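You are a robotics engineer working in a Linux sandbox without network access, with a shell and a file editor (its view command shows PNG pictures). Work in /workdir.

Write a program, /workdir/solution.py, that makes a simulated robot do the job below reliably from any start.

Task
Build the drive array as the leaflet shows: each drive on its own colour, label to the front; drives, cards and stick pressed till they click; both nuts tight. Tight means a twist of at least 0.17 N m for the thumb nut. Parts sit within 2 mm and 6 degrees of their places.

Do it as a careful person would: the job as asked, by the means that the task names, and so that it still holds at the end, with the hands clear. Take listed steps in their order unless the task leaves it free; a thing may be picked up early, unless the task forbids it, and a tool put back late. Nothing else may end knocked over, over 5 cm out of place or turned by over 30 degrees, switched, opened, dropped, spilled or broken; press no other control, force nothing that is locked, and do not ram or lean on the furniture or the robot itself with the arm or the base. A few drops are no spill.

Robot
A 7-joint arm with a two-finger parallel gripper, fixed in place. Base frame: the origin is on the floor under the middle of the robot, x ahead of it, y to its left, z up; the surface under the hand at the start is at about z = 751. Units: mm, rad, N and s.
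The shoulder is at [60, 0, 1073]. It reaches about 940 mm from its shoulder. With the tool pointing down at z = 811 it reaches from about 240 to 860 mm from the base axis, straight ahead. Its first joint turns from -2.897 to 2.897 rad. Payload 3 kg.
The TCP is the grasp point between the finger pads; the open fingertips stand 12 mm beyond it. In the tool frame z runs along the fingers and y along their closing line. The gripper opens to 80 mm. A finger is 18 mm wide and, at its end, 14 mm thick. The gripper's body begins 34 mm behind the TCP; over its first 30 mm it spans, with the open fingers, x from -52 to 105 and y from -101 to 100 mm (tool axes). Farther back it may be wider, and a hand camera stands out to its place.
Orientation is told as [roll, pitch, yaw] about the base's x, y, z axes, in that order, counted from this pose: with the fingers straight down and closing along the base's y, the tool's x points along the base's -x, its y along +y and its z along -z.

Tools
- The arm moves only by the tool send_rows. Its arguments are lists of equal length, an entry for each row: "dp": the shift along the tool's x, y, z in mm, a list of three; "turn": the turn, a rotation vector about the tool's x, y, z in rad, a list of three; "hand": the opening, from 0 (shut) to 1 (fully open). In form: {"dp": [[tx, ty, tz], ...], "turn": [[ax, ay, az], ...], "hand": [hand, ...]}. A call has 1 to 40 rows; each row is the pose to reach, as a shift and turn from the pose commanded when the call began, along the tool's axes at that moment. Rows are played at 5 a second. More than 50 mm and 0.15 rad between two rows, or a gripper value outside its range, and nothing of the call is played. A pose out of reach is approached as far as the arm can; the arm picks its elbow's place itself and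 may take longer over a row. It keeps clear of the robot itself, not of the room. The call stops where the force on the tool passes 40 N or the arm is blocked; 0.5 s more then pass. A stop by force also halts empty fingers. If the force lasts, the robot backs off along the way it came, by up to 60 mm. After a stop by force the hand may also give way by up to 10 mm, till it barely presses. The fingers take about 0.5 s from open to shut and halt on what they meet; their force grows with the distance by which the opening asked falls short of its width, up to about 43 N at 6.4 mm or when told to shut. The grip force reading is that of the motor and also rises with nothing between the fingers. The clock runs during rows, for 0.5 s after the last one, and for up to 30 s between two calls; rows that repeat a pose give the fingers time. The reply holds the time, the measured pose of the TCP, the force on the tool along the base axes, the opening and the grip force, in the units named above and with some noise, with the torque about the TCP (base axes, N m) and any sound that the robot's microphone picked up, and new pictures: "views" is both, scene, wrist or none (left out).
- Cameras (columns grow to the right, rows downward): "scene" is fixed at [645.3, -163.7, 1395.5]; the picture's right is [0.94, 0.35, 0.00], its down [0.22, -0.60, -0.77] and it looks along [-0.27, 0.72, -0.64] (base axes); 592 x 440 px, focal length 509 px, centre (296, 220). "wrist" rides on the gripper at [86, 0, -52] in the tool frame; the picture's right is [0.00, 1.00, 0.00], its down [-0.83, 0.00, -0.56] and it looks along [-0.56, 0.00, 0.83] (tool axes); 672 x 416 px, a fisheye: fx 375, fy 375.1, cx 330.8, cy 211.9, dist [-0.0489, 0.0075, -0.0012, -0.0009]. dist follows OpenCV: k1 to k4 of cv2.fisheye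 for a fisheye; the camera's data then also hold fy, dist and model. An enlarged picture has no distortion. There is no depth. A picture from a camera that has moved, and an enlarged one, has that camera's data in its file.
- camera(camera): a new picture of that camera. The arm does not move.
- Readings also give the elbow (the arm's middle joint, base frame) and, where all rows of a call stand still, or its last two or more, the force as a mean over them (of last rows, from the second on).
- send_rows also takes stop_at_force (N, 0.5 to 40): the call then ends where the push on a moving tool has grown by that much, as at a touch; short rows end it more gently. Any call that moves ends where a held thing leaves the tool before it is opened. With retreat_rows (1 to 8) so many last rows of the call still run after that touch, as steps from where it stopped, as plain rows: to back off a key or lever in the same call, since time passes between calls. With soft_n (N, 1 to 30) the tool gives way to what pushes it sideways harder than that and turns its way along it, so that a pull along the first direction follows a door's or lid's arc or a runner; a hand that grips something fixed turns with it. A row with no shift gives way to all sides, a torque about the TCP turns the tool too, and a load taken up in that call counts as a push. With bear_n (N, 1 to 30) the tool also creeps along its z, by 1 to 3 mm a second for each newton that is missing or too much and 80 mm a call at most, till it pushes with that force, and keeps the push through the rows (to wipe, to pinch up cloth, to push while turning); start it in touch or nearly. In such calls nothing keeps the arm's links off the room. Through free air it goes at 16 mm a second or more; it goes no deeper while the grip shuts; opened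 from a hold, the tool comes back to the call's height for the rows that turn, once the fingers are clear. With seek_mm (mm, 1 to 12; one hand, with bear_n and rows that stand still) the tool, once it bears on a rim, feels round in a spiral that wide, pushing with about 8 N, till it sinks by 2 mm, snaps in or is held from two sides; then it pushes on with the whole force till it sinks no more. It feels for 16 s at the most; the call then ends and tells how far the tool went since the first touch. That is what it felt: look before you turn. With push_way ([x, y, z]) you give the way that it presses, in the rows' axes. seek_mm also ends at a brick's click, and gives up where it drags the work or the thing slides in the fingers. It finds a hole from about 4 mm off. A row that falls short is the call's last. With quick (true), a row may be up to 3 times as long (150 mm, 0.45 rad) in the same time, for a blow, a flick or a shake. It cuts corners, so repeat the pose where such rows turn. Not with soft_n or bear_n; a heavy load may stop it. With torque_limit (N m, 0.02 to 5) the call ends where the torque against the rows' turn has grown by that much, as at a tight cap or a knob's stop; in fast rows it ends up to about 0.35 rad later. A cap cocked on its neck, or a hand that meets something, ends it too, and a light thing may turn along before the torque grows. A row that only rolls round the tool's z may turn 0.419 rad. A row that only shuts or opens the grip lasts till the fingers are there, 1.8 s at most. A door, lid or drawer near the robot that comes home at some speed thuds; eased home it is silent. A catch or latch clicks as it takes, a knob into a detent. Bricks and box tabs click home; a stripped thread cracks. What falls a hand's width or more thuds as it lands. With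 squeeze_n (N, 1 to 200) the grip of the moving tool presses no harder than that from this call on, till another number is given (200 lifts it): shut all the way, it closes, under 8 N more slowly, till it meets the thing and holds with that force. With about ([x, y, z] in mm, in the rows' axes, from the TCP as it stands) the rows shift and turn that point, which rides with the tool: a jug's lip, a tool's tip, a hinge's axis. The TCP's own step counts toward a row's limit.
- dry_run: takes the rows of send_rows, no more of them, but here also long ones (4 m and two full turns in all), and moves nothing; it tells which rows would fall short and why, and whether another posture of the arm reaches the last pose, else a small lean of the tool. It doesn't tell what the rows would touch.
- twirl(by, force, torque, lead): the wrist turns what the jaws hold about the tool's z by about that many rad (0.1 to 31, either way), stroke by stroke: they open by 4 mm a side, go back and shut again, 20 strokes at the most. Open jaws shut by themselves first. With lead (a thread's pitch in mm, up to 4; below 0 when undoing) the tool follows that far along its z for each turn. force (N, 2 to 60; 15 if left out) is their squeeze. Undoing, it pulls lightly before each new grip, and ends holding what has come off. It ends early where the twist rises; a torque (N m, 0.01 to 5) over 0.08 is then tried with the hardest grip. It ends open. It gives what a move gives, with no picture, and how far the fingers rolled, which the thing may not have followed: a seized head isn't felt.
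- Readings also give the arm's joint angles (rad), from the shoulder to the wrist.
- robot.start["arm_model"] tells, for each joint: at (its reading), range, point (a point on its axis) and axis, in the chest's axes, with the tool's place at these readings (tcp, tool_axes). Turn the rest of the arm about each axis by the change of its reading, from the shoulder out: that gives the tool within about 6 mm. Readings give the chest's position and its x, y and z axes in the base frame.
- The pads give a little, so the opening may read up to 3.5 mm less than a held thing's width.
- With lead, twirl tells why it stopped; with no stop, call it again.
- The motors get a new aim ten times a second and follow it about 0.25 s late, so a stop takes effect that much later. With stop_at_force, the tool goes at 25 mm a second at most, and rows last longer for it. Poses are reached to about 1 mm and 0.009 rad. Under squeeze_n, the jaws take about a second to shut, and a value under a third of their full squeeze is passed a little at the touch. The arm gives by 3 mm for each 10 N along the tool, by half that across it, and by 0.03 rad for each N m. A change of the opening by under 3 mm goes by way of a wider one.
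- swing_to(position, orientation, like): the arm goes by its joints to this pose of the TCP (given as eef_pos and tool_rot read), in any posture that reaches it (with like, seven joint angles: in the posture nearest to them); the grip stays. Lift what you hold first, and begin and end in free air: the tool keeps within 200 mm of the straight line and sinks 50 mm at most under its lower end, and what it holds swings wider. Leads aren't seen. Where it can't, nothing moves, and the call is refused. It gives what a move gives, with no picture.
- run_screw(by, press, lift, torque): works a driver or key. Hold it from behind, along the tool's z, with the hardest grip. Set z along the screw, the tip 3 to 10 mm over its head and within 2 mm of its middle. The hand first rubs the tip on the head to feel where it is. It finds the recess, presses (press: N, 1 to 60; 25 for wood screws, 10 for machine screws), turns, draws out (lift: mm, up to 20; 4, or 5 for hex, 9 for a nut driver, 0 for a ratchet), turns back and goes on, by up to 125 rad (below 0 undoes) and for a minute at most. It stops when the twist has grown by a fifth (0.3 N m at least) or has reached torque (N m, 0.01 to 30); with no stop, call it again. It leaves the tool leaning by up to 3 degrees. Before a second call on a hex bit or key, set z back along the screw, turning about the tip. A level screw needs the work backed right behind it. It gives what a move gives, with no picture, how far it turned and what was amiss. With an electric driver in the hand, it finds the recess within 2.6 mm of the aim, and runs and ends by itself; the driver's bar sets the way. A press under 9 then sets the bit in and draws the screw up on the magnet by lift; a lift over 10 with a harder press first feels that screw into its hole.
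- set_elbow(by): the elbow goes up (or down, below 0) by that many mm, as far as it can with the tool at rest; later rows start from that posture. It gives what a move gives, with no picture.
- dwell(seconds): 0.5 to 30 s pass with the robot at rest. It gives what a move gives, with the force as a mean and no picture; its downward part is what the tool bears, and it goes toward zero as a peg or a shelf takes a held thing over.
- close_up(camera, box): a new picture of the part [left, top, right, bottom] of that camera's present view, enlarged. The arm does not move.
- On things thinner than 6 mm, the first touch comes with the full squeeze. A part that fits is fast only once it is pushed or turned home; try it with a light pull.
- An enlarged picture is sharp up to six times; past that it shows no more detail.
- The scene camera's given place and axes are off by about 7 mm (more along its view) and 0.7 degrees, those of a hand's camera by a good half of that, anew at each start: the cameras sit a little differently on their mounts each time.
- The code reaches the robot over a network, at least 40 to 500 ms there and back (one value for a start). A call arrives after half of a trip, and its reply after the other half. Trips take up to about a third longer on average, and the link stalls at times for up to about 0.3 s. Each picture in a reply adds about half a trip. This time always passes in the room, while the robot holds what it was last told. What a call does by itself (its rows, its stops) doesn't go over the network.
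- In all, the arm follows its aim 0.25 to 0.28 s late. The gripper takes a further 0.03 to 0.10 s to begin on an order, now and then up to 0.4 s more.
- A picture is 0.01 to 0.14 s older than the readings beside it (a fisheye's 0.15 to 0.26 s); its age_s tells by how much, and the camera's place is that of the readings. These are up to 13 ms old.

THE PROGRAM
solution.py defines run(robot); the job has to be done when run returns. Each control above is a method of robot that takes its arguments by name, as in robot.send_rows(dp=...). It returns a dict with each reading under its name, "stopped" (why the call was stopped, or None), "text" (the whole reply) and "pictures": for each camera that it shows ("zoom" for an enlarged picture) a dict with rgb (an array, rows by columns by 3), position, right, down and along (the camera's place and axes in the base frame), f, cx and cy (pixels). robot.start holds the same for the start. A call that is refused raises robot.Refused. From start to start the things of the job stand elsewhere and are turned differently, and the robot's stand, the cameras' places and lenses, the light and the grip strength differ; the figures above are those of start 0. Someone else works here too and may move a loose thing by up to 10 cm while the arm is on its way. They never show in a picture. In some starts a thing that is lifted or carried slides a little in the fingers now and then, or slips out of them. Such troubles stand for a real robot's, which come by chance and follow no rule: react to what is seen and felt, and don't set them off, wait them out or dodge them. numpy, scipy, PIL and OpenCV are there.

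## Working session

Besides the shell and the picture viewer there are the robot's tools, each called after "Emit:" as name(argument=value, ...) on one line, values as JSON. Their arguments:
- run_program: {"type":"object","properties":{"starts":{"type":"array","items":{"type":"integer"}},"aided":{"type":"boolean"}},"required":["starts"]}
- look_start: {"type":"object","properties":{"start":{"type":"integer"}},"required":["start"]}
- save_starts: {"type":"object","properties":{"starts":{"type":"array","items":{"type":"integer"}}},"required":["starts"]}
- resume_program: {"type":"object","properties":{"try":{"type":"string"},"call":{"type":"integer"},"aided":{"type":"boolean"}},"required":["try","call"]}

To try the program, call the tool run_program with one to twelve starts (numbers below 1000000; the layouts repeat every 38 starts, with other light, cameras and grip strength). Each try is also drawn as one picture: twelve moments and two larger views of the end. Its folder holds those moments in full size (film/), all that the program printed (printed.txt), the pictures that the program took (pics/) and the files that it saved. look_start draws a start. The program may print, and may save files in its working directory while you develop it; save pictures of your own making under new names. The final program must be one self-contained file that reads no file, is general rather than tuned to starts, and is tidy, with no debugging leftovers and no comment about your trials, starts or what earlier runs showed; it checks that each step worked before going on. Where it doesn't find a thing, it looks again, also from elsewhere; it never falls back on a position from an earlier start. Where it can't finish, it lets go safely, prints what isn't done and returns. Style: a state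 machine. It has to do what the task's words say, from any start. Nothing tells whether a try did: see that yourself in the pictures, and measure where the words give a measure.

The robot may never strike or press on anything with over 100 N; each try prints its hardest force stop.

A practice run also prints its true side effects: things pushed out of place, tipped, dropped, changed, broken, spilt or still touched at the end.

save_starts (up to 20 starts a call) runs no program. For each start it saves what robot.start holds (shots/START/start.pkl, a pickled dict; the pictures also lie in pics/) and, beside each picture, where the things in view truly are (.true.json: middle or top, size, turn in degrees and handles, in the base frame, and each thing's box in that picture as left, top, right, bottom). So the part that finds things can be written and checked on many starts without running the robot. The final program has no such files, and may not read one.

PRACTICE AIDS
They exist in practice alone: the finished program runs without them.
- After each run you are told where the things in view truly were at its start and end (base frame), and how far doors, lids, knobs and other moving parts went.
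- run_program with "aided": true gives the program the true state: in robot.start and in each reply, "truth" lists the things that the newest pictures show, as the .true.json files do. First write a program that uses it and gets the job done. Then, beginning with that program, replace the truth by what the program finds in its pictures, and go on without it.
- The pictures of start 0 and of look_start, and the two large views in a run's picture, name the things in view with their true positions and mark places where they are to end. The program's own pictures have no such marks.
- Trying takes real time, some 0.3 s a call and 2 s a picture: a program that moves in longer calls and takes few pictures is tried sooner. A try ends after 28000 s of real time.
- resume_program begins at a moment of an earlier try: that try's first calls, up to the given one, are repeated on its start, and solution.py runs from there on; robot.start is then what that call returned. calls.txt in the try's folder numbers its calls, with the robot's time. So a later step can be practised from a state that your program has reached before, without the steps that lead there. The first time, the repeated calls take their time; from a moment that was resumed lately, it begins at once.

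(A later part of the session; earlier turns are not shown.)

Emit:
run_program(starts=[53,55,56,57,58,60,61,63,64,65,66,67], aided=true)

```text
start 53: the program ran to its end; ended at 2780 s after 1133 calls; force stops 0; side effects: none; picture: runs/035_start53/film.png
truly, at the start (base frame, mm): array chassis middle [468.0, 468.0, 826.0], turned -23.0 degrees; guide comb middle [214.0, 748.0, 782.0], turned 95.0 degrees; long sleeve middle [118.0, 613.0, 780.0], turned 176.0 degrees; guide comb middle [42.0, 569.0, 782.0], turned 135.0 degrees; long sleeve middle [199.0, 584.0, 780.0], turned 20.0 degrees; top plate middle [177.0, 472.0, 762.0], turned 66.0 degrees; black fan middle [459.0, 212.0, 782.0], turned -144.0 degrees; white dust filter middle [678.0, 265.0, 788.0], turned -51.0 degrees; purple cache battery middle [390.0, 335.0, 773.0], turned -143.0 degrees; red array drive middle [304.0, 652.0, 813.0], turned -51.0 degrees; yellow array drive middle [258.0, 614.0, 813.0], turned -51.0 degrees; green array drive middle [328.0, 671.0, 813.0], turned -51.0 degrees; blue array drive middle [281.0, 633.0, 813.0], turned -51.0 degrees; thumb nut middle [325.0, 374.0, 762.0], turned 119.0 degrees; thumb nut middle [397.0, 159.0, 762.0], turned -169.0 degrees; red controller card middle [601.0, 320.0, 790.0], turned -51.0 degrees
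truly, at the end (base frame, mm): array chassis middle [468.0, 468.0, 826.0], turned -23.0 degrees; guide comb middle [506.0, 452.0, 796.0], turned -23.0 degrees; long sleeve middle [428.0, 485.0, 854.0], turned 21.0 degrees; guide comb middle [429.0, 484.0, 796.0], turned 157.0 degrees; long sleeve middle [508.0, 451.0, 854.0], turned 90.0 degrees; top plate middle [468.0, 468.0, 893.0], turned 157.0 degrees; black fan middle [546.0, 451.0, 796.0], turned 158.0 degrees; white dust filter middle [575.0, 439.0, 796.0], turned 157.0 degrees; purple cache battery middle [353.0, 474.0, 787.0], turned 157.0 degrees; red array drive middle [454.0, 435.0, 827.0], turned -23.0 degrees; yellow array drive middle [463.0, 457.0, 827.0], turned -23.0 degrees; green array drive middle [472.0, 479.0, 827.0], turned -22.0 degrees; blue array drive middle [482.0, 501.0, 827.0], turned -23.0 degrees; thumb nut middle [428.0, 485.0, 897.0], turned -19.0 degrees; thumb nut middle [148.0, 460.0, 764.0], turned 13.0 degrees; red controller card middle [397.0, 498.0, 802.0], turned -22.0 degrees
memory card: it is not at its seat
memory card: it is not at its seat
memory card: it is not at its seat
memory card: it is not at its seat
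memory card: it is not at its seat
Not done: purple battery, memory card, red controller card, dust filter, orange stick, fan, first comb, second comb, first sleeve, second sleeve, green drive, blue drive, yellow drive, red drive, top plate, first thumb nut, second thumb nut
red controller card: it cannot be pressed home
red controller card: it did not come free of its holder
red controller card: it did not come free of its holder
red controller card: it did not come free of its holder
red controller card: it did not come free of its holder
Not done: red controller card, dust filter, orange stick, fan, first comb, second comb, first sleeve, second sleeve, green drive, blue drive, yellow drive, red drive, top plate, first thumb nut, second thumb nut
second thumb nut: it has left the fingers
second thumb nut: it has left the fingers
second thumb nut: it was not found
second thumb nut: it was not found
second thumb nut: it was not found
Not done: second thumb nut
done 14 real 2973s

start 55: the program ran to its end; ended at 2450 s after 889 calls; force stops 1, the hardest at 40 N; side effects: none; picture: runs/035_start55/film.png
truly, at the start (base frame, mm): array chassis middle [416.0, -65.0, 826.0], turned 5.0 degrees; guide comb middle [633.0, 268.0, 782.0], turned -172.0 degrees; long sleeve middle [321.0, 338.0, 780.0], turned 91.0 degrees; guide comb middle [638.0, 433.0, 782.0], turned 72.0 degrees; long sleeve middle [564.0, 249.0, 780.0], turned -169.0 degrees; top plate middle [424.0, 299.0, 762.0], turned -148.0 degrees; black fan middle [388.0, 106.0, 782.0], turned -8.0 degrees; white dust filter middle [540.0, -285.0, 788.0], turned -96.0 degrees; purple cache battery middle [312.0, -244.0, 773.0], turned 75.0 degrees; red array drive middle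 [538.0, 140.0, 813.0], turned -105.0 degrees; yellow array drive middle [480.0, 156.0, 813.0], turned -105.0 degrees; green array drive middle [567.0, 133.0, 813.0], turned -105.0 degrees; blue array drive middle [509.0, 148.0, 813.0], turned -105.0 degrees; thumb nut middle [391.0, 185.0, 762.0], turned 13.0 degrees; thumb nut middle [329.0, 101.0, 762.0], turned 22.0 degrees; red controller card middle [525.0, -191.0, 790.0], turned -96.0 degrees
truly, at the end (base frame, mm): array chassis middle [414.0, -65.0, 826.0], turned 3.0 degrees; guide comb middle [373.0, -67.0, 796.0], turned -177.0 degrees; long sleeve middle [371.0, -67.0, 854.0], turned 11.0 degrees; guide comb middle [456.0, -62.0, 796.0], turned 3.0 degrees; top plate middle [414.0, -65.0, 893.0], turned 3.0 degrees; black fan middle [492.0, -47.0, 796.0], turned 3.0 degrees; white dust filter middle [524.0, -45.0, 796.0], turned 3.0 degrees; purple cache battery middle [309.0, -109.0, 787.0], turned 3.0 degrees; red array drive middle [416.0, -101.0, 827.0], turned 3.0 degrees; yellow array drive middle [415.0, -77.0, 827.0], turned 3.0 degrees; blue array drive middle [412.0, -29.0, 827.0], turned 4.0 degrees; thumb nut middle [458.0, -63.0, 897.0], turned 56.0 degrees; thumb nut middle [371.0, -67.0, 897.0], turned -119.0 degrees; red controller card middle [339.0, -69.0, 798.0], turned 3.0 degrees; teal memory module middle [305.0, -47.0, 781.0], turned -177.0 degrees; orange boot stick middle [512.0, -108.0, 790.0], turned -177.0 degrees
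first thumb nut: it has not come tight
The drive array is built.
done 17 real 2910s

start 56: the program ran to its end; ended at 2142 s after 832 calls; force stops 0; side effects: none; picture: runs/035_start56/film.png
truly, at the start (base frame, mm): array chassis middle [511.0, 93.0, 826.0], turned -94.0 degrees; guide comb middle [630.0, 281.0, 782.0], turned -179.0 degrees; long sleeve middle [411.0, 422.0, 780.0], turned 155.0 degrees; guide comb middle [507.0, 419.0, 782.0], turned 96.0 degrees; long sleeve middle [582.0, 508.0, 780.0], turned 12.0 degrees; top plate middle [303.0, 371.0, 762.0], turned 174.0 degrees; black fan middle [353.0, 193.0, 782.0], turned -166.0 degrees; white dust filter middle [569.0, -183.0, 788.0], turned -88.0 degrees; purple cache battery middle [310.0, -206.0, 773.0], turned -171.0 degrees; red array drive middle [487.0, 311.0, 813.0], turned -96.0 degrees; yellow array drive middle [427.0, 317.0, 813.0], turned -96.0 degrees; green array drive middle [517.0, 308.0, 813.0], turned -96.0 degrees; blue array drive middle [457.0, 314.0, 813.0], turned -96.0 degrees; thumb nut middle [463.0, 467.0, 762.0], turned 80.0 degrees; thumb nut middle [342.0, 20.0, 762.0], turned 121.0 degrees; red controller card middle [542.0, -93.0, 790.0], turned -88.0 degrees
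truly, at the end (base frame, mm): array chassis middle [510.0, 93.0, 826.0], turned -94.0 degrees; guide comb middle [507.0, 52.0, 796.0], turned -94.0 degrees; long sleeve middle [513.0, 136.0, 854.0], turned -116.0 degrees; guide comb middle [513.0, 135.0, 796.0], turned 86.0 degrees; long sleeve middle [506.0, 50.0, 854.0], turned -71.0 degrees; top plate middle [510.0, 94.0, 893.0], turned -94.0 degrees; black fan middle [518.0, 13.0, 796.0], turned 86.0 degrees; white dust filter middle [515.0, -18.0, 796.0], turned -95.0 degrees; purple cache battery middle [480.0, 204.0, 787.0], turned -95.0 degrees; red array drive middle [474.0, 96.0, 827.0], turned -94.0 degrees; thumb nut middle [507.0, 50.0, 897.0], turned 9.0 degrees; thumb nut middle [513.0, 136.0, 897.0], turned 7.0 degrees; red controller card middle [516.0, 169.0, 799.0], turned -94.0 degrees; teal memory module middle [542.0, 199.0, 781.0], turned -95.0 degrees; orange boot stick middle [455.0, 2.0, 790.0], turned 86.0 degrees; card stand middle [543.0, -138.0, 761.0], turned -89.0 degrees
The drive array is built.
done 17 real 2588s

start 57: the program ran to its end; ended at 1978 s after 887 calls; force stops 0; side effects: none; picture: runs/035_start57/film.png
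truly, at the start (base frame, mm): array chassis middle [496.0, 427.0, 826.0], turned -123.0 degrees; guide comb middle [113.0, 685.0, 782.0], turned -1.0 degrees; long sleeve middle [311.0, 769.0, 780.0], turned 10.0 degrees; guide comb middle [141.0, 591.0, 782.0], turned -51.0 degrees; long sleeve middle [224.0, 797.0, 780.0], turned -50.0 degrees; top plate middle [260.0, 485.0, 762.0], turned -137.0 degrees; black fan middle [529.0, 254.0, 782.0], turned -50.0 degrees; white dust filter middle [701.0, 312.0, 788.0], turned -38.0 degrees; purple cache battery middle [385.0, 287.0, 773.0], turned -139.0 degrees; red array drive middle [347.0, 648.0, 813.0], turned -26.0 degrees; yellow array drive middle [321.0, 594.0, 813.0], turned -26.0 degrees; green array drive middle [361.0, 674.0, 813.0], turned -26.0 degrees; blue array drive middle [334.0, 621.0, 813.0], turned -26.0 degrees; thumb nut middle [315.0, 337.0, 762.0], turned -155.0 degrees; thumb nut middle [377.0, 518.0, 762.0], turned -43.0 degrees; red controller card middle [613.0, 348.0, 790.0], turned -38.0 degrees
truly, at the end (base frame, mm): array chassis middle [495.0, 428.0, 826.0], turned -122.0 degrees; guide comb middle [473.0, 393.0, 796.0], turned -122.0 degrees; long sleeve middle [472.0, 391.0, 854.0], turned 81.0 degrees; guide comb middle [518.0, 463.0, 796.0], turned 58.0 degrees; top plate middle [496.0, 428.0, 893.0], turned -123.0 degrees; black fan middle [465.0, 354.0, 796.0], turned -122.0 degrees; white dust filter middle [448.0, 327.0, 796.0], turned -122.0 degrees; purple cache battery middle [521.0, 539.0, 787.0], turned 58.0 degrees; red array drive middle [465.0, 447.0, 827.0], turned -123.0 degrees; yellow array drive middle [485.0, 434.0, 827.0], turned -123.0 degrees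; green array drive middle [506.0, 421.0, 827.0], turned -122.0 degrees; blue array drive middle [526.0, 409.0, 827.0], turned -122.0 degrees; thumb nut middle [518.0, 464.0, 897.0], turned -81.0 degrees; thumb nut middle [472.0, 391.0, 897.0], turned -35.0 degrees; red controller card middle [537.0, 492.0, 800.0], turned -122.0 degrees; teal memory module middle [573.0, 506.0, 781.0], turned 58.0 degrees
second sleeve: it slid in the fingers
second thumb nut: it has left the fingers
The drive array is built.
done 17 real 2616s

start 58: the program ran to its end; ended at 2157 s after 922 calls; force stops 0; side effects: none; picture: runs/035_start58/film.png
truly, at the start (base frame, mm): array chassis middle [529.0, 54.0, 826.0], turned -83.0 degrees; guide comb middle [552.0, 386.0, 782.0], turned -44.0 degrees; long sleeve middle [331.0, 214.0, 780.0], turned 9.0 degrees; guide comb middle [557.0, 466.0, 782.0], turned -85.0 degrees; long sleeve middle [429.0, 475.0, 780.0], turned -167.0 degrees; top plate middle [392.0, 330.0, 762.0], turned -71.0 degrees; black fan middle [366.0, 123.0, 782.0], turned -175.0 degrees; white dust filter middle [628.0, -233.0, 788.0], turned -92.0 degrees; purple cache battery middle [449.0, -256.0, 773.0], turned -130.0 degrees; red array drive middle [629.0, 274.0, 813.0], turned -90.0 degrees; yellow array drive middle [569.0, 273.0, 813.0], turned -90.0 degrees; green array drive middle [659.0, 274.0, 813.0], turned -90.0 degrees; blue array drive middle [599.0, 274.0, 813.0], turned -90.0 degrees; thumb nut middle [394.0, -109.0, 762.0], turned -128.0 degrees; thumb nut middle [646.0, 127.0, 762.0], turned 78.0 degrees; red controller card middle [606.0, -141.0, 790.0], turned -92.0 degrees
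truly, at the end (base frame, mm): array chassis middle [529.0, 54.0, 826.0], turned -83.0 degrees; guide comb middle [534.0, 13.0, 796.0], turned -83.0 degrees; long sleeve middle [523.0, 97.0, 854.0], turned -84.0 degrees; guide comb middle [523.0, 95.0, 796.0], turned 97.0 degrees; long sleeve middle [535.0, 11.0, 854.0], turned 178.0 degrees; top plate middle [529.0, 54.0, 893.0], turned -83.0 degrees; black fan middle [553.0, -22.0, 796.0], turned 97.0 degrees; white dust filter middle [557.0, -54.0, 796.0], turned 97.0 degrees; purple cache battery middle [477.0, 156.0, 787.0], turned 97.0 degrees; red array drive middle [493.0, 49.0, 827.0], turned -82.0 degrees; yellow array drive middle [517.0, 52.0, 827.0], turned -83.0 degrees; green array drive middle [541.0, 55.0, 827.0], turned -83.0 degrees; blue array drive middle [564.0, 59.0, 827.0], turned -83.0 degrees; thumb nut middle [523.0, 97.0, 897.0], turned 111.0 degrees; thumb nut middle [534.0, 11.0, 897.0], turned -167.0 degrees; red controller card middle [520.0, 130.0, 799.0], turned -82.0 degrees
top plate: it is not where it was
The drive array is built.
done 17 real 2740s

start 60: the program ran to its end; ended at 2114 s after 862 calls; force stops 0; side effects: none; picture: runs/035_start60/film.png
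truly, at the start (base frame, mm): array chassis middle [375.0, 392.0, 826.0], turned -45.0 degrees; guide comb middle [240.0, 688.0, 782.0], turned -126.0 degrees; long sleeve middle [139.0, 645.0, 780.0], turned 42.0 degrees; guide comb middle [48.0, 593.0, 782.0], turned 180.0 degrees; long sleeve middle [316.0, 624.0, 780.0], turned 147.0 degrees; top plate middle [170.0, 357.0, 762.0], turned -27.0 degrees; black fan middle [575.0, 395.0, 782.0], turned 22.0 degrees; white dust filter middle [600.0, 240.0, 788.0], turned -27.0 degrees; purple cache battery middle [351.0, 268.0, 773.0], turned 158.0 degrees; red array drive middle [243.0, 532.0, 813.0], turned -49.0 degrees; yellow array drive middle [198.0, 492.0, 813.0], turned -49.0 degrees; green array drive middle [265.0, 552.0, 813.0], turned -49.0 degrees; blue array drive middle [220.0, 512.0, 813.0], turned -49.0 degrees; thumb nut middle [327.0, 208.0, 762.0], turned -123.0 degrees; thumb nut middle [380.0, 113.0, 762.0], turned -74.0 degrees; red controller card middle [508.0, 258.0, 790.0], turned -27.0 degrees
truly, at the end (base frame, mm): array chassis middle [372.0, 391.0, 826.0], turned -46.0 degrees; guide comb middle [344.0, 421.0, 796.0], turned 134.0 degrees; long sleeve middle [402.0, 360.0, 854.0], turned 39.0 degrees; guide comb middle [401.0, 362.0, 796.0], turned -45.0 degrees; long sleeve middle [342.0, 422.0, 854.0], turned 176.0 degrees; top plate middle [372.0, 391.0, 893.0], turned -46.0 degrees; black fan middle [438.0, 345.0, 796.0], turned 134.0 degrees; white dust filter middle [460.0, 322.0, 796.0], turned -46.0 degrees; purple cache battery middle [270.0, 442.0, 787.0], turned 134.0 degrees; red array drive middle [347.0, 366.0, 827.0], turned -46.0 degrees; yellow array drive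 middle [364.0, 383.0, 827.0], turned -46.0 degrees; green array drive middle [381.0, 400.0, 827.0], turned -46.0 degrees; blue array drive middle [398.0, 417.0, 827.0], turned -47.0 degrees; thumb nut middle [403.0, 360.0, 897.0], turned 106.0 degrees; thumb nut middle [342.0, 422.0, 897.0], turned 173.0 degrees; red controller card middle [318.0, 447.0, 798.0], turned -46.0 degrees
The drive array is built.
done 17 real 2782s

start 61: the program ran to its end; ended at 2272 s after 1086 calls; force stops 0; side effects: none; picture: runs/035_start61/film.png
truly, at the start (base frame, mm): array chassis middle [362.0, -339.0, 826.0], turned 137.0 degrees; guide comb middle [785.0, -139.0, 782.0], turned -15.0 degrees; long sleeve middle [679.0, -83.0, 780.0], turned -159.0 degrees; guide comb middle [730.0, -58.0, 782.0], turned 34.0 degrees; long sleeve middle [652.0, -117.0, 780.0], turned 68.0 degrees; top plate middle [500.0, -69.0, 762.0], turned 3.0 degrees; black fan middle [179.0, -404.0, 782.0], turned -133.0 degrees; white dust filter middle [283.0, -605.0, 788.0], turned -125.0 degrees; purple cache battery middle [160.0, -297.0, 773.0], turned 158.0 degrees; red array drive middle [635.0, -259.0, 813.0], turned -127.0 degrees; yellow array drive middle [587.0, -223.0, 813.0], turned -127.0 degrees; green array drive middle [659.0, -278.0, 813.0], turned -127.0 degrees; blue array drive middle [611.0, -241.0, 813.0], turned -127.0 degrees; thumb nut middle [450.0, -230.0, 762.0], turned 174.0 degrees; thumb nut middle [258.0, -393.0, 762.0], turned -64.0 degrees; red controller card middle [314.0, -515.0, 790.0], turned -125.0 degrees
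truly, at the end (base frame, mm): array chassis middle [362.0, -339.0, 826.0], turned 137.0 degrees; guide comb middle [392.0, -367.0, 796.0], turned -44.0 degrees; long sleeve middle [330.0, -309.0, 854.0], turned 69.0 degrees; guide comb middle [331.0, -310.0, 796.0], turned 137.0 degrees; long sleeve middle [393.0, -369.0, 854.0], turned 85.0 degrees; top plate middle [361.0, -339.0, 893.0], turned -44.0 degrees; black fan middle [295.0, -295.0, 796.0], turned 137.0 degrees; white dust filter middle [272.0, -272.0, 796.0], turned 136.0 degrees; purple cache battery middle [293.0, -437.0, 773.0], turned -147.0 degrees; red array drive middle [387.0, -313.0, 827.0], turned 136.0 degrees; yellow array drive middle [370.0, -330.0, 827.0], turned 136.0 degrees; green array drive middle [354.0, -347.0, 827.0], turned 137.0 degrees; blue array drive middle [337.0, -365.0, 827.0], turned 137.0 degrees; thumb nut middle [330.0, -309.0, 897.0], turned 143.0 degrees; thumb nut middle [271.0, -405.0, 764.0], turned -131.0 degrees; red controller card middle [417.0, -392.0, 799.0], turned 137.0 degrees
purple battery: it has left the fingers
purple battery: the hand has no room for it
purple battery: the hand has no room for it
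purple battery: the hand has no room for it
purple battery: the hand has no room for it
Not done: purple battery, red controller card, dust filter, orange stick, fan, first comb, second comb, first sleeve, second sleeve, green drive, blue drive, yellow drive, red drive, top plate, first thumb nut, second thumb nut
top plate: it has left the fingers
second thumb nut: it is not where it was
second thumb nut: it was not found
second thumb nut: it was not found
second thumb nut: it was not found
second thumb nut: it was not found
Not done: first thumb nut, second thumb nut
second thumb nut: it has not come tight
The drive array is built.
done 15 real 2823s

start 63: the program ran to its end; ended at 1863 s after 818 calls; force stops 0; side effects: none; picture: runs/035_start63/film.png
truly, at the start (base frame, mm): array chassis middle [462.0, 18.0, 826.0], turned -116.0 degrees; guide comb middle [408.0, 365.0, 782.0], turned 106.0 degrees; long sleeve middle [320.0, 133.0, 780.0], turned -168.0 degrees; guide comb middle [628.0, 182.0, 782.0], turned -15.0 degrees; long sleeve middle [288.0, 362.0, 780.0], turned 77.0 degrees; top plate middle [343.0, 250.0, 762.0], turned 80.0 degrees; black fan middle [290.0, -7.0, 782.0], turned -43.0 degrees; white dust filter middle [579.0, -263.0, 788.0], turned -94.0 degrees; purple cache battery middle [334.0, -171.0, 773.0], turned 42.0 degrees; red array drive middle [517.0, 249.0, 813.0], turned -79.0 degrees; yellow array drive middle [458.0, 238.0, 813.0], turned -79.0 degrees; green array drive middle [546.0, 255.0, 813.0], turned -79.0 degrees; blue array drive middle [488.0, 243.0, 813.0], turned -79.0 degrees; thumb nut middle [391.0, -182.0, 762.0], turned 123.0 degrees; thumb nut middle [424.0, -244.0,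 762.0], turned 19.0 degrees; red controller card middle [561.0, -170.0, 790.0], turned -94.0 degrees
truly, at the end (base frame, mm): array chassis middle [460.0, 19.0, 826.0], turned -116.0 degrees; guide comb middle [442.0, -19.0, 796.0], turned -116.0 degrees; long sleeve middle [441.0, -21.0, 854.0], turned 133.0 degrees; guide comb middle [478.0, 56.0, 796.0], turned 64.0 degrees; top plate middle [461.0, 19.0, 893.0], turned 64.0 degrees; black fan middle [438.0, -59.0, 796.0], turned -116.0 degrees; white dust filter middle [424.0, -88.0, 796.0], turned -116.0 degrees; purple cache battery middle [474.0, 132.0, 787.0], turned 64.0 degrees; red array drive middle [428.0, 34.0, 827.0], turned -116.0 degrees; yellow array drive middle [449.0, 24.0, 827.0], turned -116.0 degrees; green array drive middle [471.0, 13.0, 827.0], turned -116.0 degrees; blue array drive middle [493.0, 3.0, 827.0], turned -116.0 degrees; thumb nut middle [441.0, -20.0, 897.0], turned 128.0 degrees; thumb nut middle [479.0, 58.0, 897.0], turned 54.0 degrees; red controller card middle [494.0, 86.0, 799.0], turned -116.0 degrees; teal memory module middle [529.0, 105.0, 781.0], turned 64.0 degrees
The drive array is built.
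done 17 real 2573s

start 64: the program ran to its end; ended at 2014 s after 909 calls; force stops 0; side effects: none; picture: runs/035_start64/film.png
truly, at the start (base frame, mm): array chassis middle [324.0, 485.0, 826.0], turned -47.0 degrees; guide comb middle [110.0, 533.0, 782.0], turned 166.0 degrees; long sleeve middle [-21.0, 735.0, 780.0], turned -23.0 degrees; guide comb middle [106.0, 737.0, 782.0], turned -81.0 degrees; long sleeve middle [171.0, 436.0, 780.0], turned -65.0 degrees; top plate middle [21.0, 621.0, 762.0], turned -148.0 degrees; black fan middle [260.0, 345.0, 782.0], turned 41.0 degrees; white dust filter middle [567.0, 311.0, 788.0], turned -49.0 degrees; purple cache battery middle [464.0, 179.0, 773.0], turned 139.0 degrees; red array drive middle [202.0, 666.0, 813.0], turned -44.0 degrees; yellow array drive middle [160.0, 623.0, 813.0], turned -44.0 degrees; green array drive middle [223.0, 687.0, 813.0], turned -44.0 degrees; blue array drive middle [181.0, 644.0, 813.0], turned -44.0 degrees; thumb nut middle [359.0, 654.0, 762.0], turned -88.0 degrees; thumb nut middle [453.0, 553.0, 762.0], turned -13.0 degrees; red controller card middle [487.0, 363.0, 790.0], turned -49.0 degrees
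truly, at the end (base frame, mm): array chassis middle [323.0, 485.0, 826.0], turned -47.0 degrees; guide comb middle [295.0, 515.0, 796.0], turned 133.0 degrees; long sleeve middle [353.0, 453.0, 854.0], turned -10.0 degrees; guide comb middle [352.0, 454.0, 796.0], turned -47.0 degrees; top plate middle [324.0, 484.0, 893.0], turned -47.0 degrees; black fan middle [388.0, 436.0, 796.0], turned -47.0 degrees; white dust filter middle [409.0, 413.0, 796.0], turned 133.0 degrees; purple cache battery middle [222.0, 539.0, 787.0], turned -47.0 degrees; red array drive middle [297.0, 460.0, 827.0], turned -47.0 degrees; yellow array drive middle [315.0, 477.0, 827.0], turned -47.0 degrees; green array drive middle [332.0, 493.0, 827.0], turned -47.0 degrees; blue array drive middle [350.0, 509.0, 827.0], turned -47.0 degrees; thumb nut middle [353.0, 453.0, 897.0], turned -170.0 degrees; thumb nut middle [294.0, 517.0, 897.0], turned -1.0 degrees; red controller card middle [272.0, 542.0, 799.0], turned -47.0 degrees; teal memory module middle [268.0, 580.0, 781.0], turned -47.0 degrees
memory card: it is not where it was
top plate: it is not where it was
The drive array is built.
done 17 real 2685s

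start 65: the program ran to its end; ended at 2107 s after 936 calls; force stops 0; side effects: none; picture: runs/035_start65/film.png
truly, at the start (base frame, mm): array chassis middle [592.0, 166.0, 826.0], turned -91.0 degrees; guide comb middle [651.0, 487.0, 782.0], turned 141.0 degrees; long sleeve middle [696.0, 578.0, 780.0], turned 139.0 degrees; guide comb middle [528.0, 555.0, 782.0], turned -80.0 degrees; long sleeve middle [436.0, 560.0, 780.0], turned -16.0 degrees; top plate middle [450.0, 406.0, 762.0], turned -65.0 degrees; black fan middle [407.0, 68.0, 782.0], turned -170.0 degrees; white dust filter middle [577.0, -102.0, 788.0], turned -90.0 degrees; purple cache battery middle [465.0, 223.0, 773.0], turned -152.0 degrees; red array drive middle [623.0, 365.0, 813.0], turned -89.0 degrees; yellow array drive middle [563.0, 363.0, 813.0], turned -89.0 degrees; green array drive middle [653.0, 365.0, 813.0], turned -89.0 degrees; blue array drive middle [593.0, 364.0, 813.0], turned -89.0 degrees; thumb nut middle [710.0, 207.0, 762.0], turned -135.0 degrees; thumb nut middle [682.0, 5.0, 762.0], turned -89.0 degrees; red controller card middle [552.0, -11.0, 790.0], turned -90.0 degrees
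truly, at the end (base frame, mm): array chassis middle [592.0, 166.0, 826.0], turned -91.0 degrees; guide comb middle [592.0, 208.0, 796.0], turned 89.0 degrees; guide comb middle [592.0, 125.0, 796.0], turned -91.0 degrees; long sleeve middle [592.0, 123.0, 854.0], turned -92.0 degrees; top plate middle [592.0, 167.0, 893.0], turned 89.0 degrees; black fan middle [605.0, 87.0, 796.0], turned 89.0 degrees; white dust filter middle [605.0, 55.0, 796.0], turned -91.0 degrees; purple cache battery middle [556.0, 274.0, 787.0], turned -91.0 degrees; red array drive middle [556.0, 167.0, 827.0], turned -90.0 degrees; yellow array drive middle [580.0, 166.0, 827.0], turned -90.0 degrees; green array drive middle [604.0, 166.0, 827.0], turned -90.0 degrees; blue array drive middle [628.0, 166.0, 827.0], turned -90.0 degrees; thumb nut middle [591.0, 123.0, 897.0], turned 26.0 degrees; thumb nut middle [593.0, 210.0, 897.0], turned -19.0 degrees; red controller card middle [593.0, 243.0, 798.0], turned -90.0 degrees; orange boot stick middle [543.0, 72.0, 790.0], turned 90.0 degrees
memory card: it is not where it was
memory card: it is not where it was
blue drive: it slid in the fingers
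The drive array is built.
done 17 real 2757s

start 66: the program ran to its end; ended at 2133 s after 890 calls; force stops 0; side effects: none; picture: runs/035_start66/film.png
truly, at the start (base frame, mm): array chassis middle [427.0, 403.0, 826.0], turned 56.0 degrees; guide comb middle [186.0, 714.0, 782.0], turned 136.0 degrees; long sleeve middle [280.0, 469.0, 780.0], turned 120.0 degrees; guide comb middle [86.0, 559.0, 782.0], turned -154.0 degrees; long sleeve middle [86.0, 478.0, 780.0], turned 58.0 degrees; top plate middle [146.0, 414.0, 762.0], turned -133.0 degrees; black fan middle [203.0, 304.0, 782.0], turned -19.0 degrees; white dust filter middle [638.0, 249.0, 788.0], turned -54.0 degrees; purple cache battery middle [321.0, 180.0, 773.0], turned -139.0 degrees; red array drive middle [234.0, 591.0, 813.0], turned -52.0 degrees; yellow array drive middle [186.0, 554.0, 813.0], turned -52.0 degrees; green array drive middle [258.0, 609.0, 813.0], turned -52.0 degrees; blue array drive middle [210.0, 573.0, 813.0], turned -52.0 degrees; thumb nut middle [348.0, 240.0, 762.0], turned -101.0 degrees; thumb nut middle [434.0, 132.0, 762.0], turned -132.0 degrees; red controller card middle [564.0, 308.0, 790.0], turned -54.0 degrees
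truly, at the end (base frame, mm): array chassis middle [426.0, 404.0, 826.0], turned 56.0 degrees; guide comb middle [402.0, 370.0, 796.0], turned -124.0 degrees; long sleeve middle [401.0, 368.0, 854.0], turned -10.0 degrees; guide comb middle [449.0, 438.0, 796.0], turned 56.0 degrees; top plate middle [425.0, 404.0, 893.0], turned 55.0 degrees; white dust filter middle [476.0, 503.0, 796.0], turned 56.0 degrees; purple cache battery middle [396.0, 294.0, 787.0], turned -124.0 degrees; red array drive middle [456.0, 384.0, 827.0], turned 56.0 degrees; yellow array drive middle [436.0, 397.0, 827.0], turned 56.0 degrees; green array drive middle [416.0, 411.0, 827.0], turned 56.0 degrees; blue array drive middle [396.0, 424.0, 827.0], turned 56.0 degrees; thumb nut middle [450.0, 440.0, 897.0], turned 172.0 degrees; thumb nut middle [401.0, 368.0, 897.0], turned -162.0 degrees; red controller card middle [383.0, 341.0, 799.0], turned 55.0 degrees; teal memory module middle [345.0, 328.0, 781.0], turned -124.0 degrees; orange boot stick middle [519.0, 455.0, 790.0], turned -124.0 degrees
second sleeve: it slid in the fingers
first thumb nut: it has left the fingers
The drive array is built.
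done 17 real 2752s

start 67: the program ran to its end; ended at 1845 s after 873 calls; force stops 0; side effects: none; picture: runs/035_start67/film.png
truly, at the start (base frame, mm): array chassis middle [494.0, 446.0, 826.0], turned -25.0 degrees; guide comb middle [388.0, 639.0, 782.0], turned 177.0 degrees; long sleeve middle [48.0, 524.0, 780.0], turned -153.0 degrees; guide comb middle [118.0, 658.0, 782.0], turned -82.0 degrees; long sleeve middle [301.0, 691.0, 780.0], turned -66.0 degrees; top plate middle [177.0, 433.0, 762.0], turned 74.0 degrees; black fan middle [375.0, 229.0, 782.0], turned -106.0 degrees; white dust filter middle [692.0, 244.0, 788.0], turned -51.0 degrees; purple cache battery middle [497.0, 200.0, 773.0], turned -134.0 degrees; red array drive middle [284.0, 571.0, 813.0], turned -43.0 degrees; yellow array drive middle [243.0, 527.0, 813.0], turned -43.0 degrees; green array drive middle [304.0, 592.0, 813.0], turned -43.0 degrees; blue array drive middle [264.0, 549.0, 813.0], turned -43.0 degrees; thumb nut middle [154.0, 592.0, 762.0], turned -165.0 degrees; thumb nut middle [528.0, 129.0, 762.0], turned -71.0 degrees; red controller card middle [615.0, 299.0, 790.0], turned -51.0 degrees
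truly, at the end (base frame, mm): array chassis middle [494.0, 446.0, 826.0], turned -25.0 degrees; guide comb middle [456.0, 464.0, 796.0], turned 156.0 degrees; long sleeve middle [454.0, 464.0, 854.0], turned -30.0 degrees; guide comb middle [442.0, 228.0, 782.0], turned -121.0 degrees; long sleeve middle [534.0, 428.0, 794.0], turned -49.0 degrees; top plate middle [177.0, 433.0, 762.0], turned 74.0 degrees; black fan middle [572.0, 426.0, 796.0], turned 155.0 degrees; white dust filter middle [601.0, 412.0, 796.0], turned 155.0 degrees; purple cache battery middle [380.0, 457.0, 787.0], turned 155.0 degrees; red array drive middle [284.0, 571.0, 813.0], turned -43.0 degrees; yellow array drive middle [243.0, 527.0, 813.0], turned -43.0 degrees; blue array drive middle [264.0, 549.0, 813.0], turned -43.0 degrees; thumb nut middle [154.0, 592.0, 762.0], turned -165.0 degrees; thumb nut middle [528.0, 129.0, 762.0], turned -71.0 degrees; red controller card middle [424.0, 479.0, 799.0], turned -24.0 degrees; teal memory module middle [496.0, 444.0, 773.0], turned -115.0 degrees
memory card: it has left the fingers
memory card: it was not found
memory card: it was not found
memory card: it was not found
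memory card: it was not found
Not done: purple battery, memory card, red controller card, dust filter, orange stick, fan, first comb, second comb, first sleeve, second sleeve, green drive, blue drive, yellow drive, red drive, top plate, first thumb nut, second thumb nut
orange stick: it does not go in
first comb: it cannot be pressed home
first comb: it cannot be pressed home
first comb: it cannot be pressed home
first comb: it is not where it was
second comb: it does not go in
Not done: first comb, second comb, first sleeve, second sleeve, green drive, blue drive, yellow drive, red drive, top plate, first thumb nut, second thumb nut
first comb: it is not down in its seat
second sleeve: it is not at its seat
second sleeve: it is not at its seat
second sleeve: it is not down in its seat
second sleeve: it is not where it was
second sleeve: it is not where it was
Not done: second sleeve, green drive, blue drive, yellow drive, red drive, top plate, first thumb nut, second thumb nut
done 7 real 2527s
```

```bash
cd /workdir; cat ev.sh seg.sh; grep -n "" runs/035_start53/log.txt | sed -n 22,150p | cut -c1-230
```

```text
#!/bin/bash
# ev.sh run pattern [before] [after] [nth]: log lines round an event
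n=$(grep -n "$2" /workdir/runs/$1/log.txt | sed -n "${5:-1}p" | cut -d: -f1)
sed -n "$((n-${3:-8})),$((n+${4:-4}))p" /workdir/runs/$1/log.txt | sed -e "s/{'stop_at_force': \([0-9]*\)[0-9.]*}/<\1/" -e "s/{'bear_n': \([0-9.]*\)[^}]*}/seek\1/" -e 's/send_ //' -e 's/, / /g' -e 's/  */ /g' -e 's/\[ /[/g' -e 's/ \]/]/g' -e 's/ t[0-9]* F/ F/' -e 's/ pic[0-9]*//' -e 's/; the commanded pose.*//' -e 's/the tool went since the first touch/went/' | { [ -n "$Q" ] && cat || sed -e 's/Q \[[^]]*\] //'; } | grep -v '^   at\|^ at ' | cut -c1-${W:-150}
#!/bin/bash
# seg.sh run from_call to_call
awk -v a=$2 -v b=$3 '{ if (match($0,/#[0-9]+/)) n=substr($0,RSTART+1,RLENGTH-1)+0; if (n>=a && n<=b) print }' /workdir/runs/$1/log.txt | sed -e "s/{'stop_at_force': \([0-9.]*\)}/<\1/" -e 's/send_ //' -e 's/, / /g' -e 's/  */ /g' -e 's/\[ /[/g' -e 's/ \]/]/g' -e 's/ sd \[.*//' -e 's/ t[0-9]* F/ F/' -e 's/ pic[0-9]*//' | { [ -n "$Q" ] && cat || sed -e 's/Q \[[^]]*\] //'; } | grep -v '^ #[0-9]* [0-9]* <5 F[^|]*o [0-9.]* $' | cut -c1-${W:-170}
22:#56 pic21 locate memory card (379s)
23:    fit 0 loose memory q0.79 [86] d [-1.4 -0.7 -0.1] r[-1.4  1.8 -0.6]  s0.20
24:    fit 1 loose memory q0.75 [86, 86] d [0.3 0.  0. ] r[-0.4  0.2 -0.5]  s0.17
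25:    fit 2 loose memory q0.74 [86] d [ 0.4  0.1 -0. ] r[-0.1 -0.7  0.1]  s0.18
26:    plan 1.6 w68 lean0 pad [ 0.   0.  25.5] [80. 76.] True z14  
27:#63 pic23 pick  (398s)
28:    #64 send_ 3  t153 F [0.01, 0.06, 0.32] Q [0.0, 0.01, -0.01] o 79.9  
29:    #65 send_ 8  t156 F [-0.01, -0.08, -0.07] Q [0.0, 0.0, 0.0] o 79.9  
30:    #70 send_ 3  t164 F [-0.04, 0.13, -0.1] Q [0.01, 0.01, 0.01] o 67.1  
31:#70 pic23 lift  (402s)
32:    fit 3 held memory q0.58 [109, 33] d [ 2.9 -0.2  1.1] r[-0.2 -5.9  0.2] nom q0.45 [ 0.1 -0.2 -0.1] s0.16
33:#74 pic25 carry  (409s)
34:#76 pic25 examine  (418s)
35:    fit 4 held memory q0.59 [110, 103] d [ 4.4 -0.3  0.2] r[-0.4 -6.   0.5] nom q0.30 [-0.  -0.1  0. ] s0.25
36:#79 pic27 align  (432s)
37:    fit 5  chassis q1.00 [120] d [0.1 0.4 0. ] r[0. 0. 0.] 99 99 64 99 s0.09
38:#83 pic28 insert  (442s)
39:    #84 send_ 2 {'stop_at_force': 5} t201 F [0.3, 0.3, 0.5] Q [-0.01, 0.0, 0.01] o 67.1 rel [ 0.7  0.4 19.3] r[0.1 0.  0.1] 
40:    #85 send_ 2 {'stop_at_force': 5} t202 F [-0.3, -0.2, 1.2] Q [0.0, -0.01, 0.0] o 67.1 rel [ 0.6  0.1 13.4] r[0.1 0.  0.1] 
41:    #86 send_ 2 {'stop_at_force': 5} t204 F [0.7, 0.4, 0.4] Q [0.0, 0.01, -0.02] o 67.1 rel [-0.4 -0.6  8.4] r[0.1 0.  0.1] 
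42:    #87 send_ 8 {'stop_at_force': 16.0} t206 F [-3.1, 0.6, 1.2] Q [-0.01, 0.1, -0.08] o 67.1 rel [ 1.3 -1.4  1.8] r[ 0.3 -0.2 -0.1] 
43:    #88 send_ 9 {'stop_at_force': 16} t209 F [-4.0, -0.7, 11.5] Q [-0.1, 0.22, -0.11] o 67.1 rel [ 1.3 -1.9 -1.5] r[ 0.1 -0.2 -0.1] 
44:    #89 send_ 11 {'stop_at_force': 30} t212 F [4.2, -1.6, 17.5] Q [-0.16, 0.21, 0.06] o 67.1 rel [-3.5 -3.2 -8.9] r[ 0.  -0.   0.1] 
45:#89 pic28 release  (450s)
46:#91 pic28 check  (455s)
47:    fit 6 seated memory q0.33 [102, 107] d [ 0.1  0.2 10.6] r[-0.1  0.4 -0.2] 31 23 30 32 s0.46
48:    fit 7  chassis q0.95 [266] d [-0.2  0.   0. ] r[ 0. -0. -0.] 94 94 94 94 s0.09
49:    fit 8 seated memory q0.19 [102, 107] d [0.3 0.  9.7] r[-0.2 -0.2  0. ] 12 10 15 19 s0.52
50:TROUBLE memory card: it is not at its seat
51:#101 pic34 search  (470s)
52:    fit 9  chassis q0.91 [227, 290, 106, 286, 211, 216, 36] d [-0.1  0.1  0. ] r[ 0. -0. -0.] 90 90 90 90 s0.03
53:#123 pic41 check  (526s)
54:    fit 10 seated memory q0.40 [102, 107] d [-0.3  0.6 10.6] r[ 0.1  1.9 -0.1] 34 36 29 39 39 s0.08
55:    fit 11  chassis q0.95 [266] d [ 0.3 -0.2  0. ] r[-0.  0.  0.] 95 95 94 95 s0.09
56:    fit 12 seated memory q0.23 [87, 92] d [-0.4 -0.  -2.1] r[0.3 0.  0.1] 22 10 14 17 17 s0.40
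57:TROUBLE memory card: it is not at its seat
58:#131 pic47 search  (548s)
59:    fit 13  chassis q0.91 [201, 96, 279, 69, 266, 44, 26] d [-0.3 -0.5  0. ] r[-0.  -0.  -0.1] 90 90 90 90 s0.03
60:#152 pic54 check  (596s)
61:    fit 14 seated memory q0.33 [107, 107] d [ 0.1 -0.2 10.2] r[ 0.   0.2 -0. ] 25 25 29 33 29 s0.11
62:    fit 15  chassis q0.95 [267] d [0.3 0.6 0. ] r[0.  0.  0.1] 94 94 94 94 s0.09
63:    fit 16 seated memory q0.33 [86, 90] d [-0.9 -0.1 -2.8] r[ 0.1  1.5 -0.2] 33 9 13 17 16 s0.35
64:TROUBLE memory card: it is not at its seat
65:#160 pic60 search  (615s)
66:    fit 17  chassis q0.91 [258, 284, 92, 285, 38, 218, 56] d [-0.3 -0.5 -0. ] r[ 0.  -0.   0.1] 91 91 91 91 s0.03
67:#181 pic67 check  (660s)
68:    fit 18 seated memory q0.37 [107, 107] d [ 0.5 -0.1  3.7] r[ 0.4 -0.5 -0.4] 26 36 36 31 34 s0.15
69:    fit 19  chassis q0.95 [266] d [0.5 0.5 0. ] r[-0.   0.  -0.1] 94 94 94 94 s0.09
70:    fit 20 seated memory q0.32 [86, 90] d [-0.8 -0.  -2.7] r[ 0.2  1.5 -0.2] 31 9 14 15 12 s0.37
71:TROUBLE memory card: it is not at its seat
72:#189 pic73 search  (676s)
73:    fit 21  chassis q0.91 [230, 80, 294, 80, 274, 170, 69] d [-0.3 -0.2  0. ] r[-0.  0. -0.] 91 91 90 90 s0.03
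74:#211 pic80 check  (722s)
75:    fit 22 seated memory q0.30 [93, 93] d [ 0.   0.3 -1.4] r[ 0.1  0.7 -0. ] 30 21 23 23 27 s0.17
76:    fit 23  chassis q0.95 [266] d [0.2 0.2 0. ] r[-0. -0.  0.] 95 94 95 94 s0.09
77:    fit 24 seated memory q0.22 [87, 92] d [-0.4 -0.  -2. ] r[ 0.2 -0.2  0.1] 22 9 13 17 17 s0.40
78:TROUBLE memory card: it is not at its seat
79:#219 pic86 give_up  (737s)
80:TROUBLE Not done: purple battery, memory card, red controller card, dust filter, orange stick, fan, first comb, second comb, first sleeve, second sleeve, green drive, blue drive, yellow drive, red drive, top plate, first thumb 
81:#219 pic86 choose  (737s)
82:#219 pic86 locate purple battery (737s)
83:    fit 25 loose battery q0.82 [87] d [ 0.8 -0.1 -0. ] r[ 0.2 -0.4  0.7]  s0.24
84:    fit 26 loose battery q0.83 [87, 87] d [0.5 0.1 0.1] r[ 0.2 -0.6 -0.1]  s0.20
85:    fit 27 loose battery q0.83 [87] d [0.4 0.1 0.1] r[ 0.1 -0.5 -0. ]  s0.23
86:    plan 0.4 w34 lean7 pad [ 0.   0.  25.5] [47.5 41.5] True z14  
87:#226 pic88 pick  (753s)
88:    #227 send_ 3  t485 F [-0.21, 0.07, -0.04] Q [-0.03, -0.02, 0.0] o 48.2  
89:    #228 send_ 8  t487 F [0.04, -0.07, 0.06] Q [-0.02, 0.01, -0.03] o 48.2  
90:    #233 send_ 3  t496 F [-0.67, -0.14, 1.14] Q [0.01, 0.0, 0.01] o 33.5  
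91:#233 pic88 lift  (758s)
92:    HELD #234 lift purple cache battery [ 0.4 -0.3 -0.8  0.  -0.7]
93:    fit 28 held battery q0.91 [91, 47] d [ 0.4  0.1 -0.2] r[-0.1 -0.  -0.1] nom q0.89 [ 0.3 -0.   0. ] SURE s0.14
94:#237 pic90 carry  (764s)
95:#239 pic90 examine  (772s)
96:    refined by [ 0.1 -0.1 -0.2] [ 5.5 -2.7 -1.  -9.6 10.2 -6.3]
97:    fit 29 held battery q0.92 [91, 83] d [ 0.  -0.1 -0.2] r[-0.   0.2 -0. ] nom q0.92 [ 0.  -0.1 -0.2] SURE s0.15
98:#242 pic92 align  (780s)
99:    fit 30  chassis q0.73 [53] d [-1.6 -0.4  0. ] r[ 0.  -0.   0.2] 51 57 50 72 s0.16
100:#246 pic93 insert  (792s)
101:    #247 send_ 2 {'stop_at_force': 5} t533 F [1.2, -0.5, -0.6] Q [0.02, 0.03, -0.01] o 33.5 rel [-0.5  0.2 20.9] r[-0.   0.  -0.3] 
102:    #248 send_ 1 {'stop_at_force': 5} t534 F [0.4, 0.2, -0.4] Q [-0.02, -0.01, 0.01] o 33.5 rel [ 0.1 -0.5 15.7] r[ 0.1  0.  -0.3] 
103:    #249 send_ 1 {'stop_at_force': 5} t536 F [0.7, 0.6, -0.4] Q [0.03, 0.03, 0.0] o 33.5 rel [ 0.  -0.8 10.1] r[ 0.1  0.  -0.3] 
104:    #250 send_ 11 {'stop_at_force': 16.0} t539 F [2.6, 0.1, 0.9] Q [0.0, -0.08, 0.03] o 33.5 rel [ 0.1 -0.1  0.9] r[ 0.1 -0.1 -0.3] 
105:    #251 send_ 8 {'stop_at_force': 16.0} t541 F [0.6, -0.1, 0.9] Q [0.04, -0.07, 0.03] o 33.5 rel [0.  0.  0.3] r[ 0.1 -0.1 -0.3] STOP
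106:#251 pic93 release  (799s)
107:#253 pic93 check  (801s)
108:    fit 31 seated battery q0.89 [81, 78] d [ 0.5 -0.   0.1] r[ 0.1 -0.1 -0.2] 88 88 55 49 s0.11
109:#257 pic95 choose  (807s)
110:#257 pic95 locate red controller card (807s)
111:    fit 32 loose card q1.00 [74] d [ 1.5  0.  -0. ] r[ 0.6 -0.8 -0.6]  s0.21
112:    fit 33 loose card q0.99 [74, 46] d [-0.   0.  -0.5] r[0.  0.3 0.1]  s0.20
113:    fit 34 loose card q0.99 [46] d [ 0.6  0.5 -0. ] r[-0.  -0.5 -0.1]  s0.55
114:    plan 1.0 w2 lean14 pad [ 0.  31.4 40. ] [15.6  9.6] True z14 turn0 3.72
115:#264 pic97 pick  (833s)
116:    #265 send_ 3  t576 F [0.03, -0.11, 0.18] Q [0.01, 0.0, -0.01] o 15.4  
117:    #266 send_ 8  t579 F [0.13, -0.04, -0.07] Q [0.02, 0.02, -0.02] o 15.4  
118:    #271 send_ 3  t587 F [0.55, -0.36, 0.33] Q [-0.02, -0.03, 0.04] o 1.3  
119:#271 pic97 lift  (837s)
120:    TRUTH #272 lift white dust filter [676. 268. 788.] -50.0 0
121:    HELD #272 lift red controller card [-3.7  0.8 -0.6  0.  -0.5]
122:    fit 35 held card q0.94 [46, 78] d [-0.1 -0.4  1.2] r[-0.   0.3  0. ] nom q0.89 [ 0.3 -0.6  0.9] SURE s0.20
123:#275 pic99 carry  (844s)
124:#277 pic99 examine  (853s)
125:    fit 36 held card q0.81 [44, 82] d [0.2 0.2 0.1] r[-0.   0.   0.1] nom q0.81 [0.2 0.2 0.1] SURE s0.18
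126:#280 pic101 align  (867s)
127:    fit 37  chassis q0.95 [219] d [1.8 0.2 0. ] r[-0.  -0.  -0.1] 60 74 72 95 s0.06
128:#284 pic102 insert  (880s)
129:    #285 send_ 2 {'stop_at_force': 5} t623 F [-0.2, 0.1, -0.5] Q [0.01, -0.04, 0.01] o 1.3 rel [-0.2  0.  21.8] r[0.1 0.2 0.3] 
130:    #286 send_ 2 {'stop_at_force': 5} t624 F [0.0, -0.8, -1.1] Q [-0.03, 0.01, -0.04] o 1.3 rel [-0.3 -0.  16. ] r[0.1 0.2 0.3] 
131:    #287 send_ 1 {'stop_at_force': 5} t625 F [-0.1, 0.4, -0.6] Q [-0.04, 0.0, -0.01] o 1.3 rel [-0.4 -0.2 11.1] r[0.1 0.2 0.3] 
132:    #288 send_ 8 {'stop_at_force': 6.95} t628 F [1.0, -0.2, 3.0] Q [-0.05, 0.02, -0.01] o 1.3 rel [-0.  -0.2  6.1] r[-0.   0.2  0.3] 
133:    HELD #289 insert red controller card [-3.2 -0.6  2.5  4.  -0.1]
134:    #289 send_ 3 {'bear_n': 6.95, 'seek_mm': 4, 'push_way': [-0.24, -0.0, 0.97]} t640 F [0.14, 1.0, 6.08] Q [-0.07, -0.1, 0.07] o 1.3 rel [-0.5  3.1 -0.3] r[-0.1 -0.8 -0.1] the tool went since the first touch: [0.2, 3.2, -5.7]
135:    #290 send_ 7 {'stop_at_force': 16} t642 F [-1.1, -5.3, 13.3] Q [-0.09, -0.01, 0.08] o 1.3 rel [-0.1  3.2 -0.4] r[-0.1 -0.7  0. ] 
136:    HELD #291 insert red controller card [-3.6 -2.8  8.8  5.  -0.1]
137:    #291 send_ 12 {'stop_at_force': 30} t646 F [1.1, -6.2, 23.5] Q [-0.05, -0.07, 0.03] o 1.3 rel [ 0.1  5.6 -6.5] r[ 0.3 -0.8 -0.1] 
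138:#291 pic102 release  (899s)
139:#293 pic102 check  (904s)
140:    fit 38 seated card q0.77 [46, 76] d [-0.2  0.1  4.4] r[-0.3  0.3  0.2] 74 77 75 65 s0.26
141:#297 pic104 press  (910s)
142:    #298 send_ 3  t665 F [-0.13, -0.09, 0.14] Q [-0.01, 0.01, 0.02] o 0.1 tcp [ -0.2  35.  174.7] left 98.7 
143:    #299 swing 0  t669 F [0.1, 0.2, 0.1] Q [0.03, -0.02, 0.0] o 0.1 tcp [ -5.4   0.6 172.1] left 96.1 
144:    #300 send_ 5 {'stop_at_force': 5} t673 F [0.1, 0.3, -0.3] Q [0.02, 0.02, 0.02] o 0.1 tcp [-5.2  0.3 99.3] left 23.3 
145:    #301 send_ 2 {'stop_at_force': 5} t675 F [0.6, 0.4, 1.6] Q [-0.03, 0.0, 0.0] o 0.1 tcp [-5.3  0.4 92.5] left 16.5 
146:    #302 send_ 2 {'stop_at_force': 5} t676 F [-0.3, 0.6, -0.3] Q [0.0, -0.05, -0.01] o 0.1 tcp [-5.7  1.  87.3] left 11.3 
147:    #303 send_ 8 {'stop_at_force': 10} t679 F [-1.4, -0.6, 3.2] Q [-0.03, 0.02, -0.03] o 0.1 tcp [-5.3  0.6 79.6] left 3.6 
148:    #304 send_ 11 {'stop_at_force': 16} t682 F [-0.6, -1.8, 3.6] Q [-0.07, 0.03, 0.0] o 0.1 tcp [-4.9  0.1 79.2] left 3.2 STOP
149:    #305 send_ 16 {'stop_at_force': 30} t686 F [-2.2, -3.2, 4.2] Q [-0.12, -0.01, 0.03] o 0.1 tcp [-4.1 -0.8 77.8] left 1.8 STOP
150:TROUBLE red controller card: it cannot be pressed home
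```

```bash
cd /workdir && python3 showfit.py 035_start53 1 4 8 && grep -n "TRUTH\|HELD" runs/035_start53/log.txt | head -20
```

```text
92:    HELD #234 lift purple cache battery [ 0.4 -0.3 -0.8  0.  -0.7]
120:    TRUTH #272 lift white dust filter [676. 268. 788.] -50.0 0
121:    HELD #272 lift red controller card [-3.7  0.8 -0.6  0.  -0.5]
133:    HELD #289 insert red controller card [-3.2 -0.6  2.5  4.  -0.1]
136:    HELD #291 insert red controller card [-3.6 -2.8  8.8  5.  -0.1]
161:    HELD #321 lift red controller card [-4.1 -1.1 -3.5  3.   0. ]
174:    HELD #340 lift red controller card [-4.1  1.4 -3.3  2.  -0.2]
187:    HELD #359 lift red controller card [-4.   0.6 -2.9  2.  -0.2]
200:    HELD #378 lift red controller card [-4.   0.7 -3.   1.   0.5]
216:    HELD #397 lift white dust filter [ 0.3 -0.7 -1.2  0.   0.3]
270:    HELD #474 lift black fan [-0.4 -0.2 -0.2  0.   0.1]
273:    HELD #478 carry black fan [  0.8  -0.  -31.3   0.    0.1]
277:    HELD #483 align black fan [ 1.1  0.1 -0.7  0.  -0.2]
299:    HELD #513 lift guide comb [ 2.3 -0.2 -0.9  0.  -0.4]
320:    HELD #537 release guide comb [  1.3  -1.  -16.6   0.   -0.6]
334:    HELD #557 lift guide comb [ 2.1 -0.3 -0.6  0.  -0.2]
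357:    HELD #588 lift guide comb [ 1.6 -0.6 -0.8  0.  -0. ]
360:    HELD #593 carry guide comb [ 2.6  0.1 -0.8 37.   0.1]
361:    HELD #594 carry guide comb [ 2.2 -0.1 -1.1  0.   0.4]
366:    HELD #598 align guide comb [ 2.1  0.3 -1.1 12.  -0.2]
```

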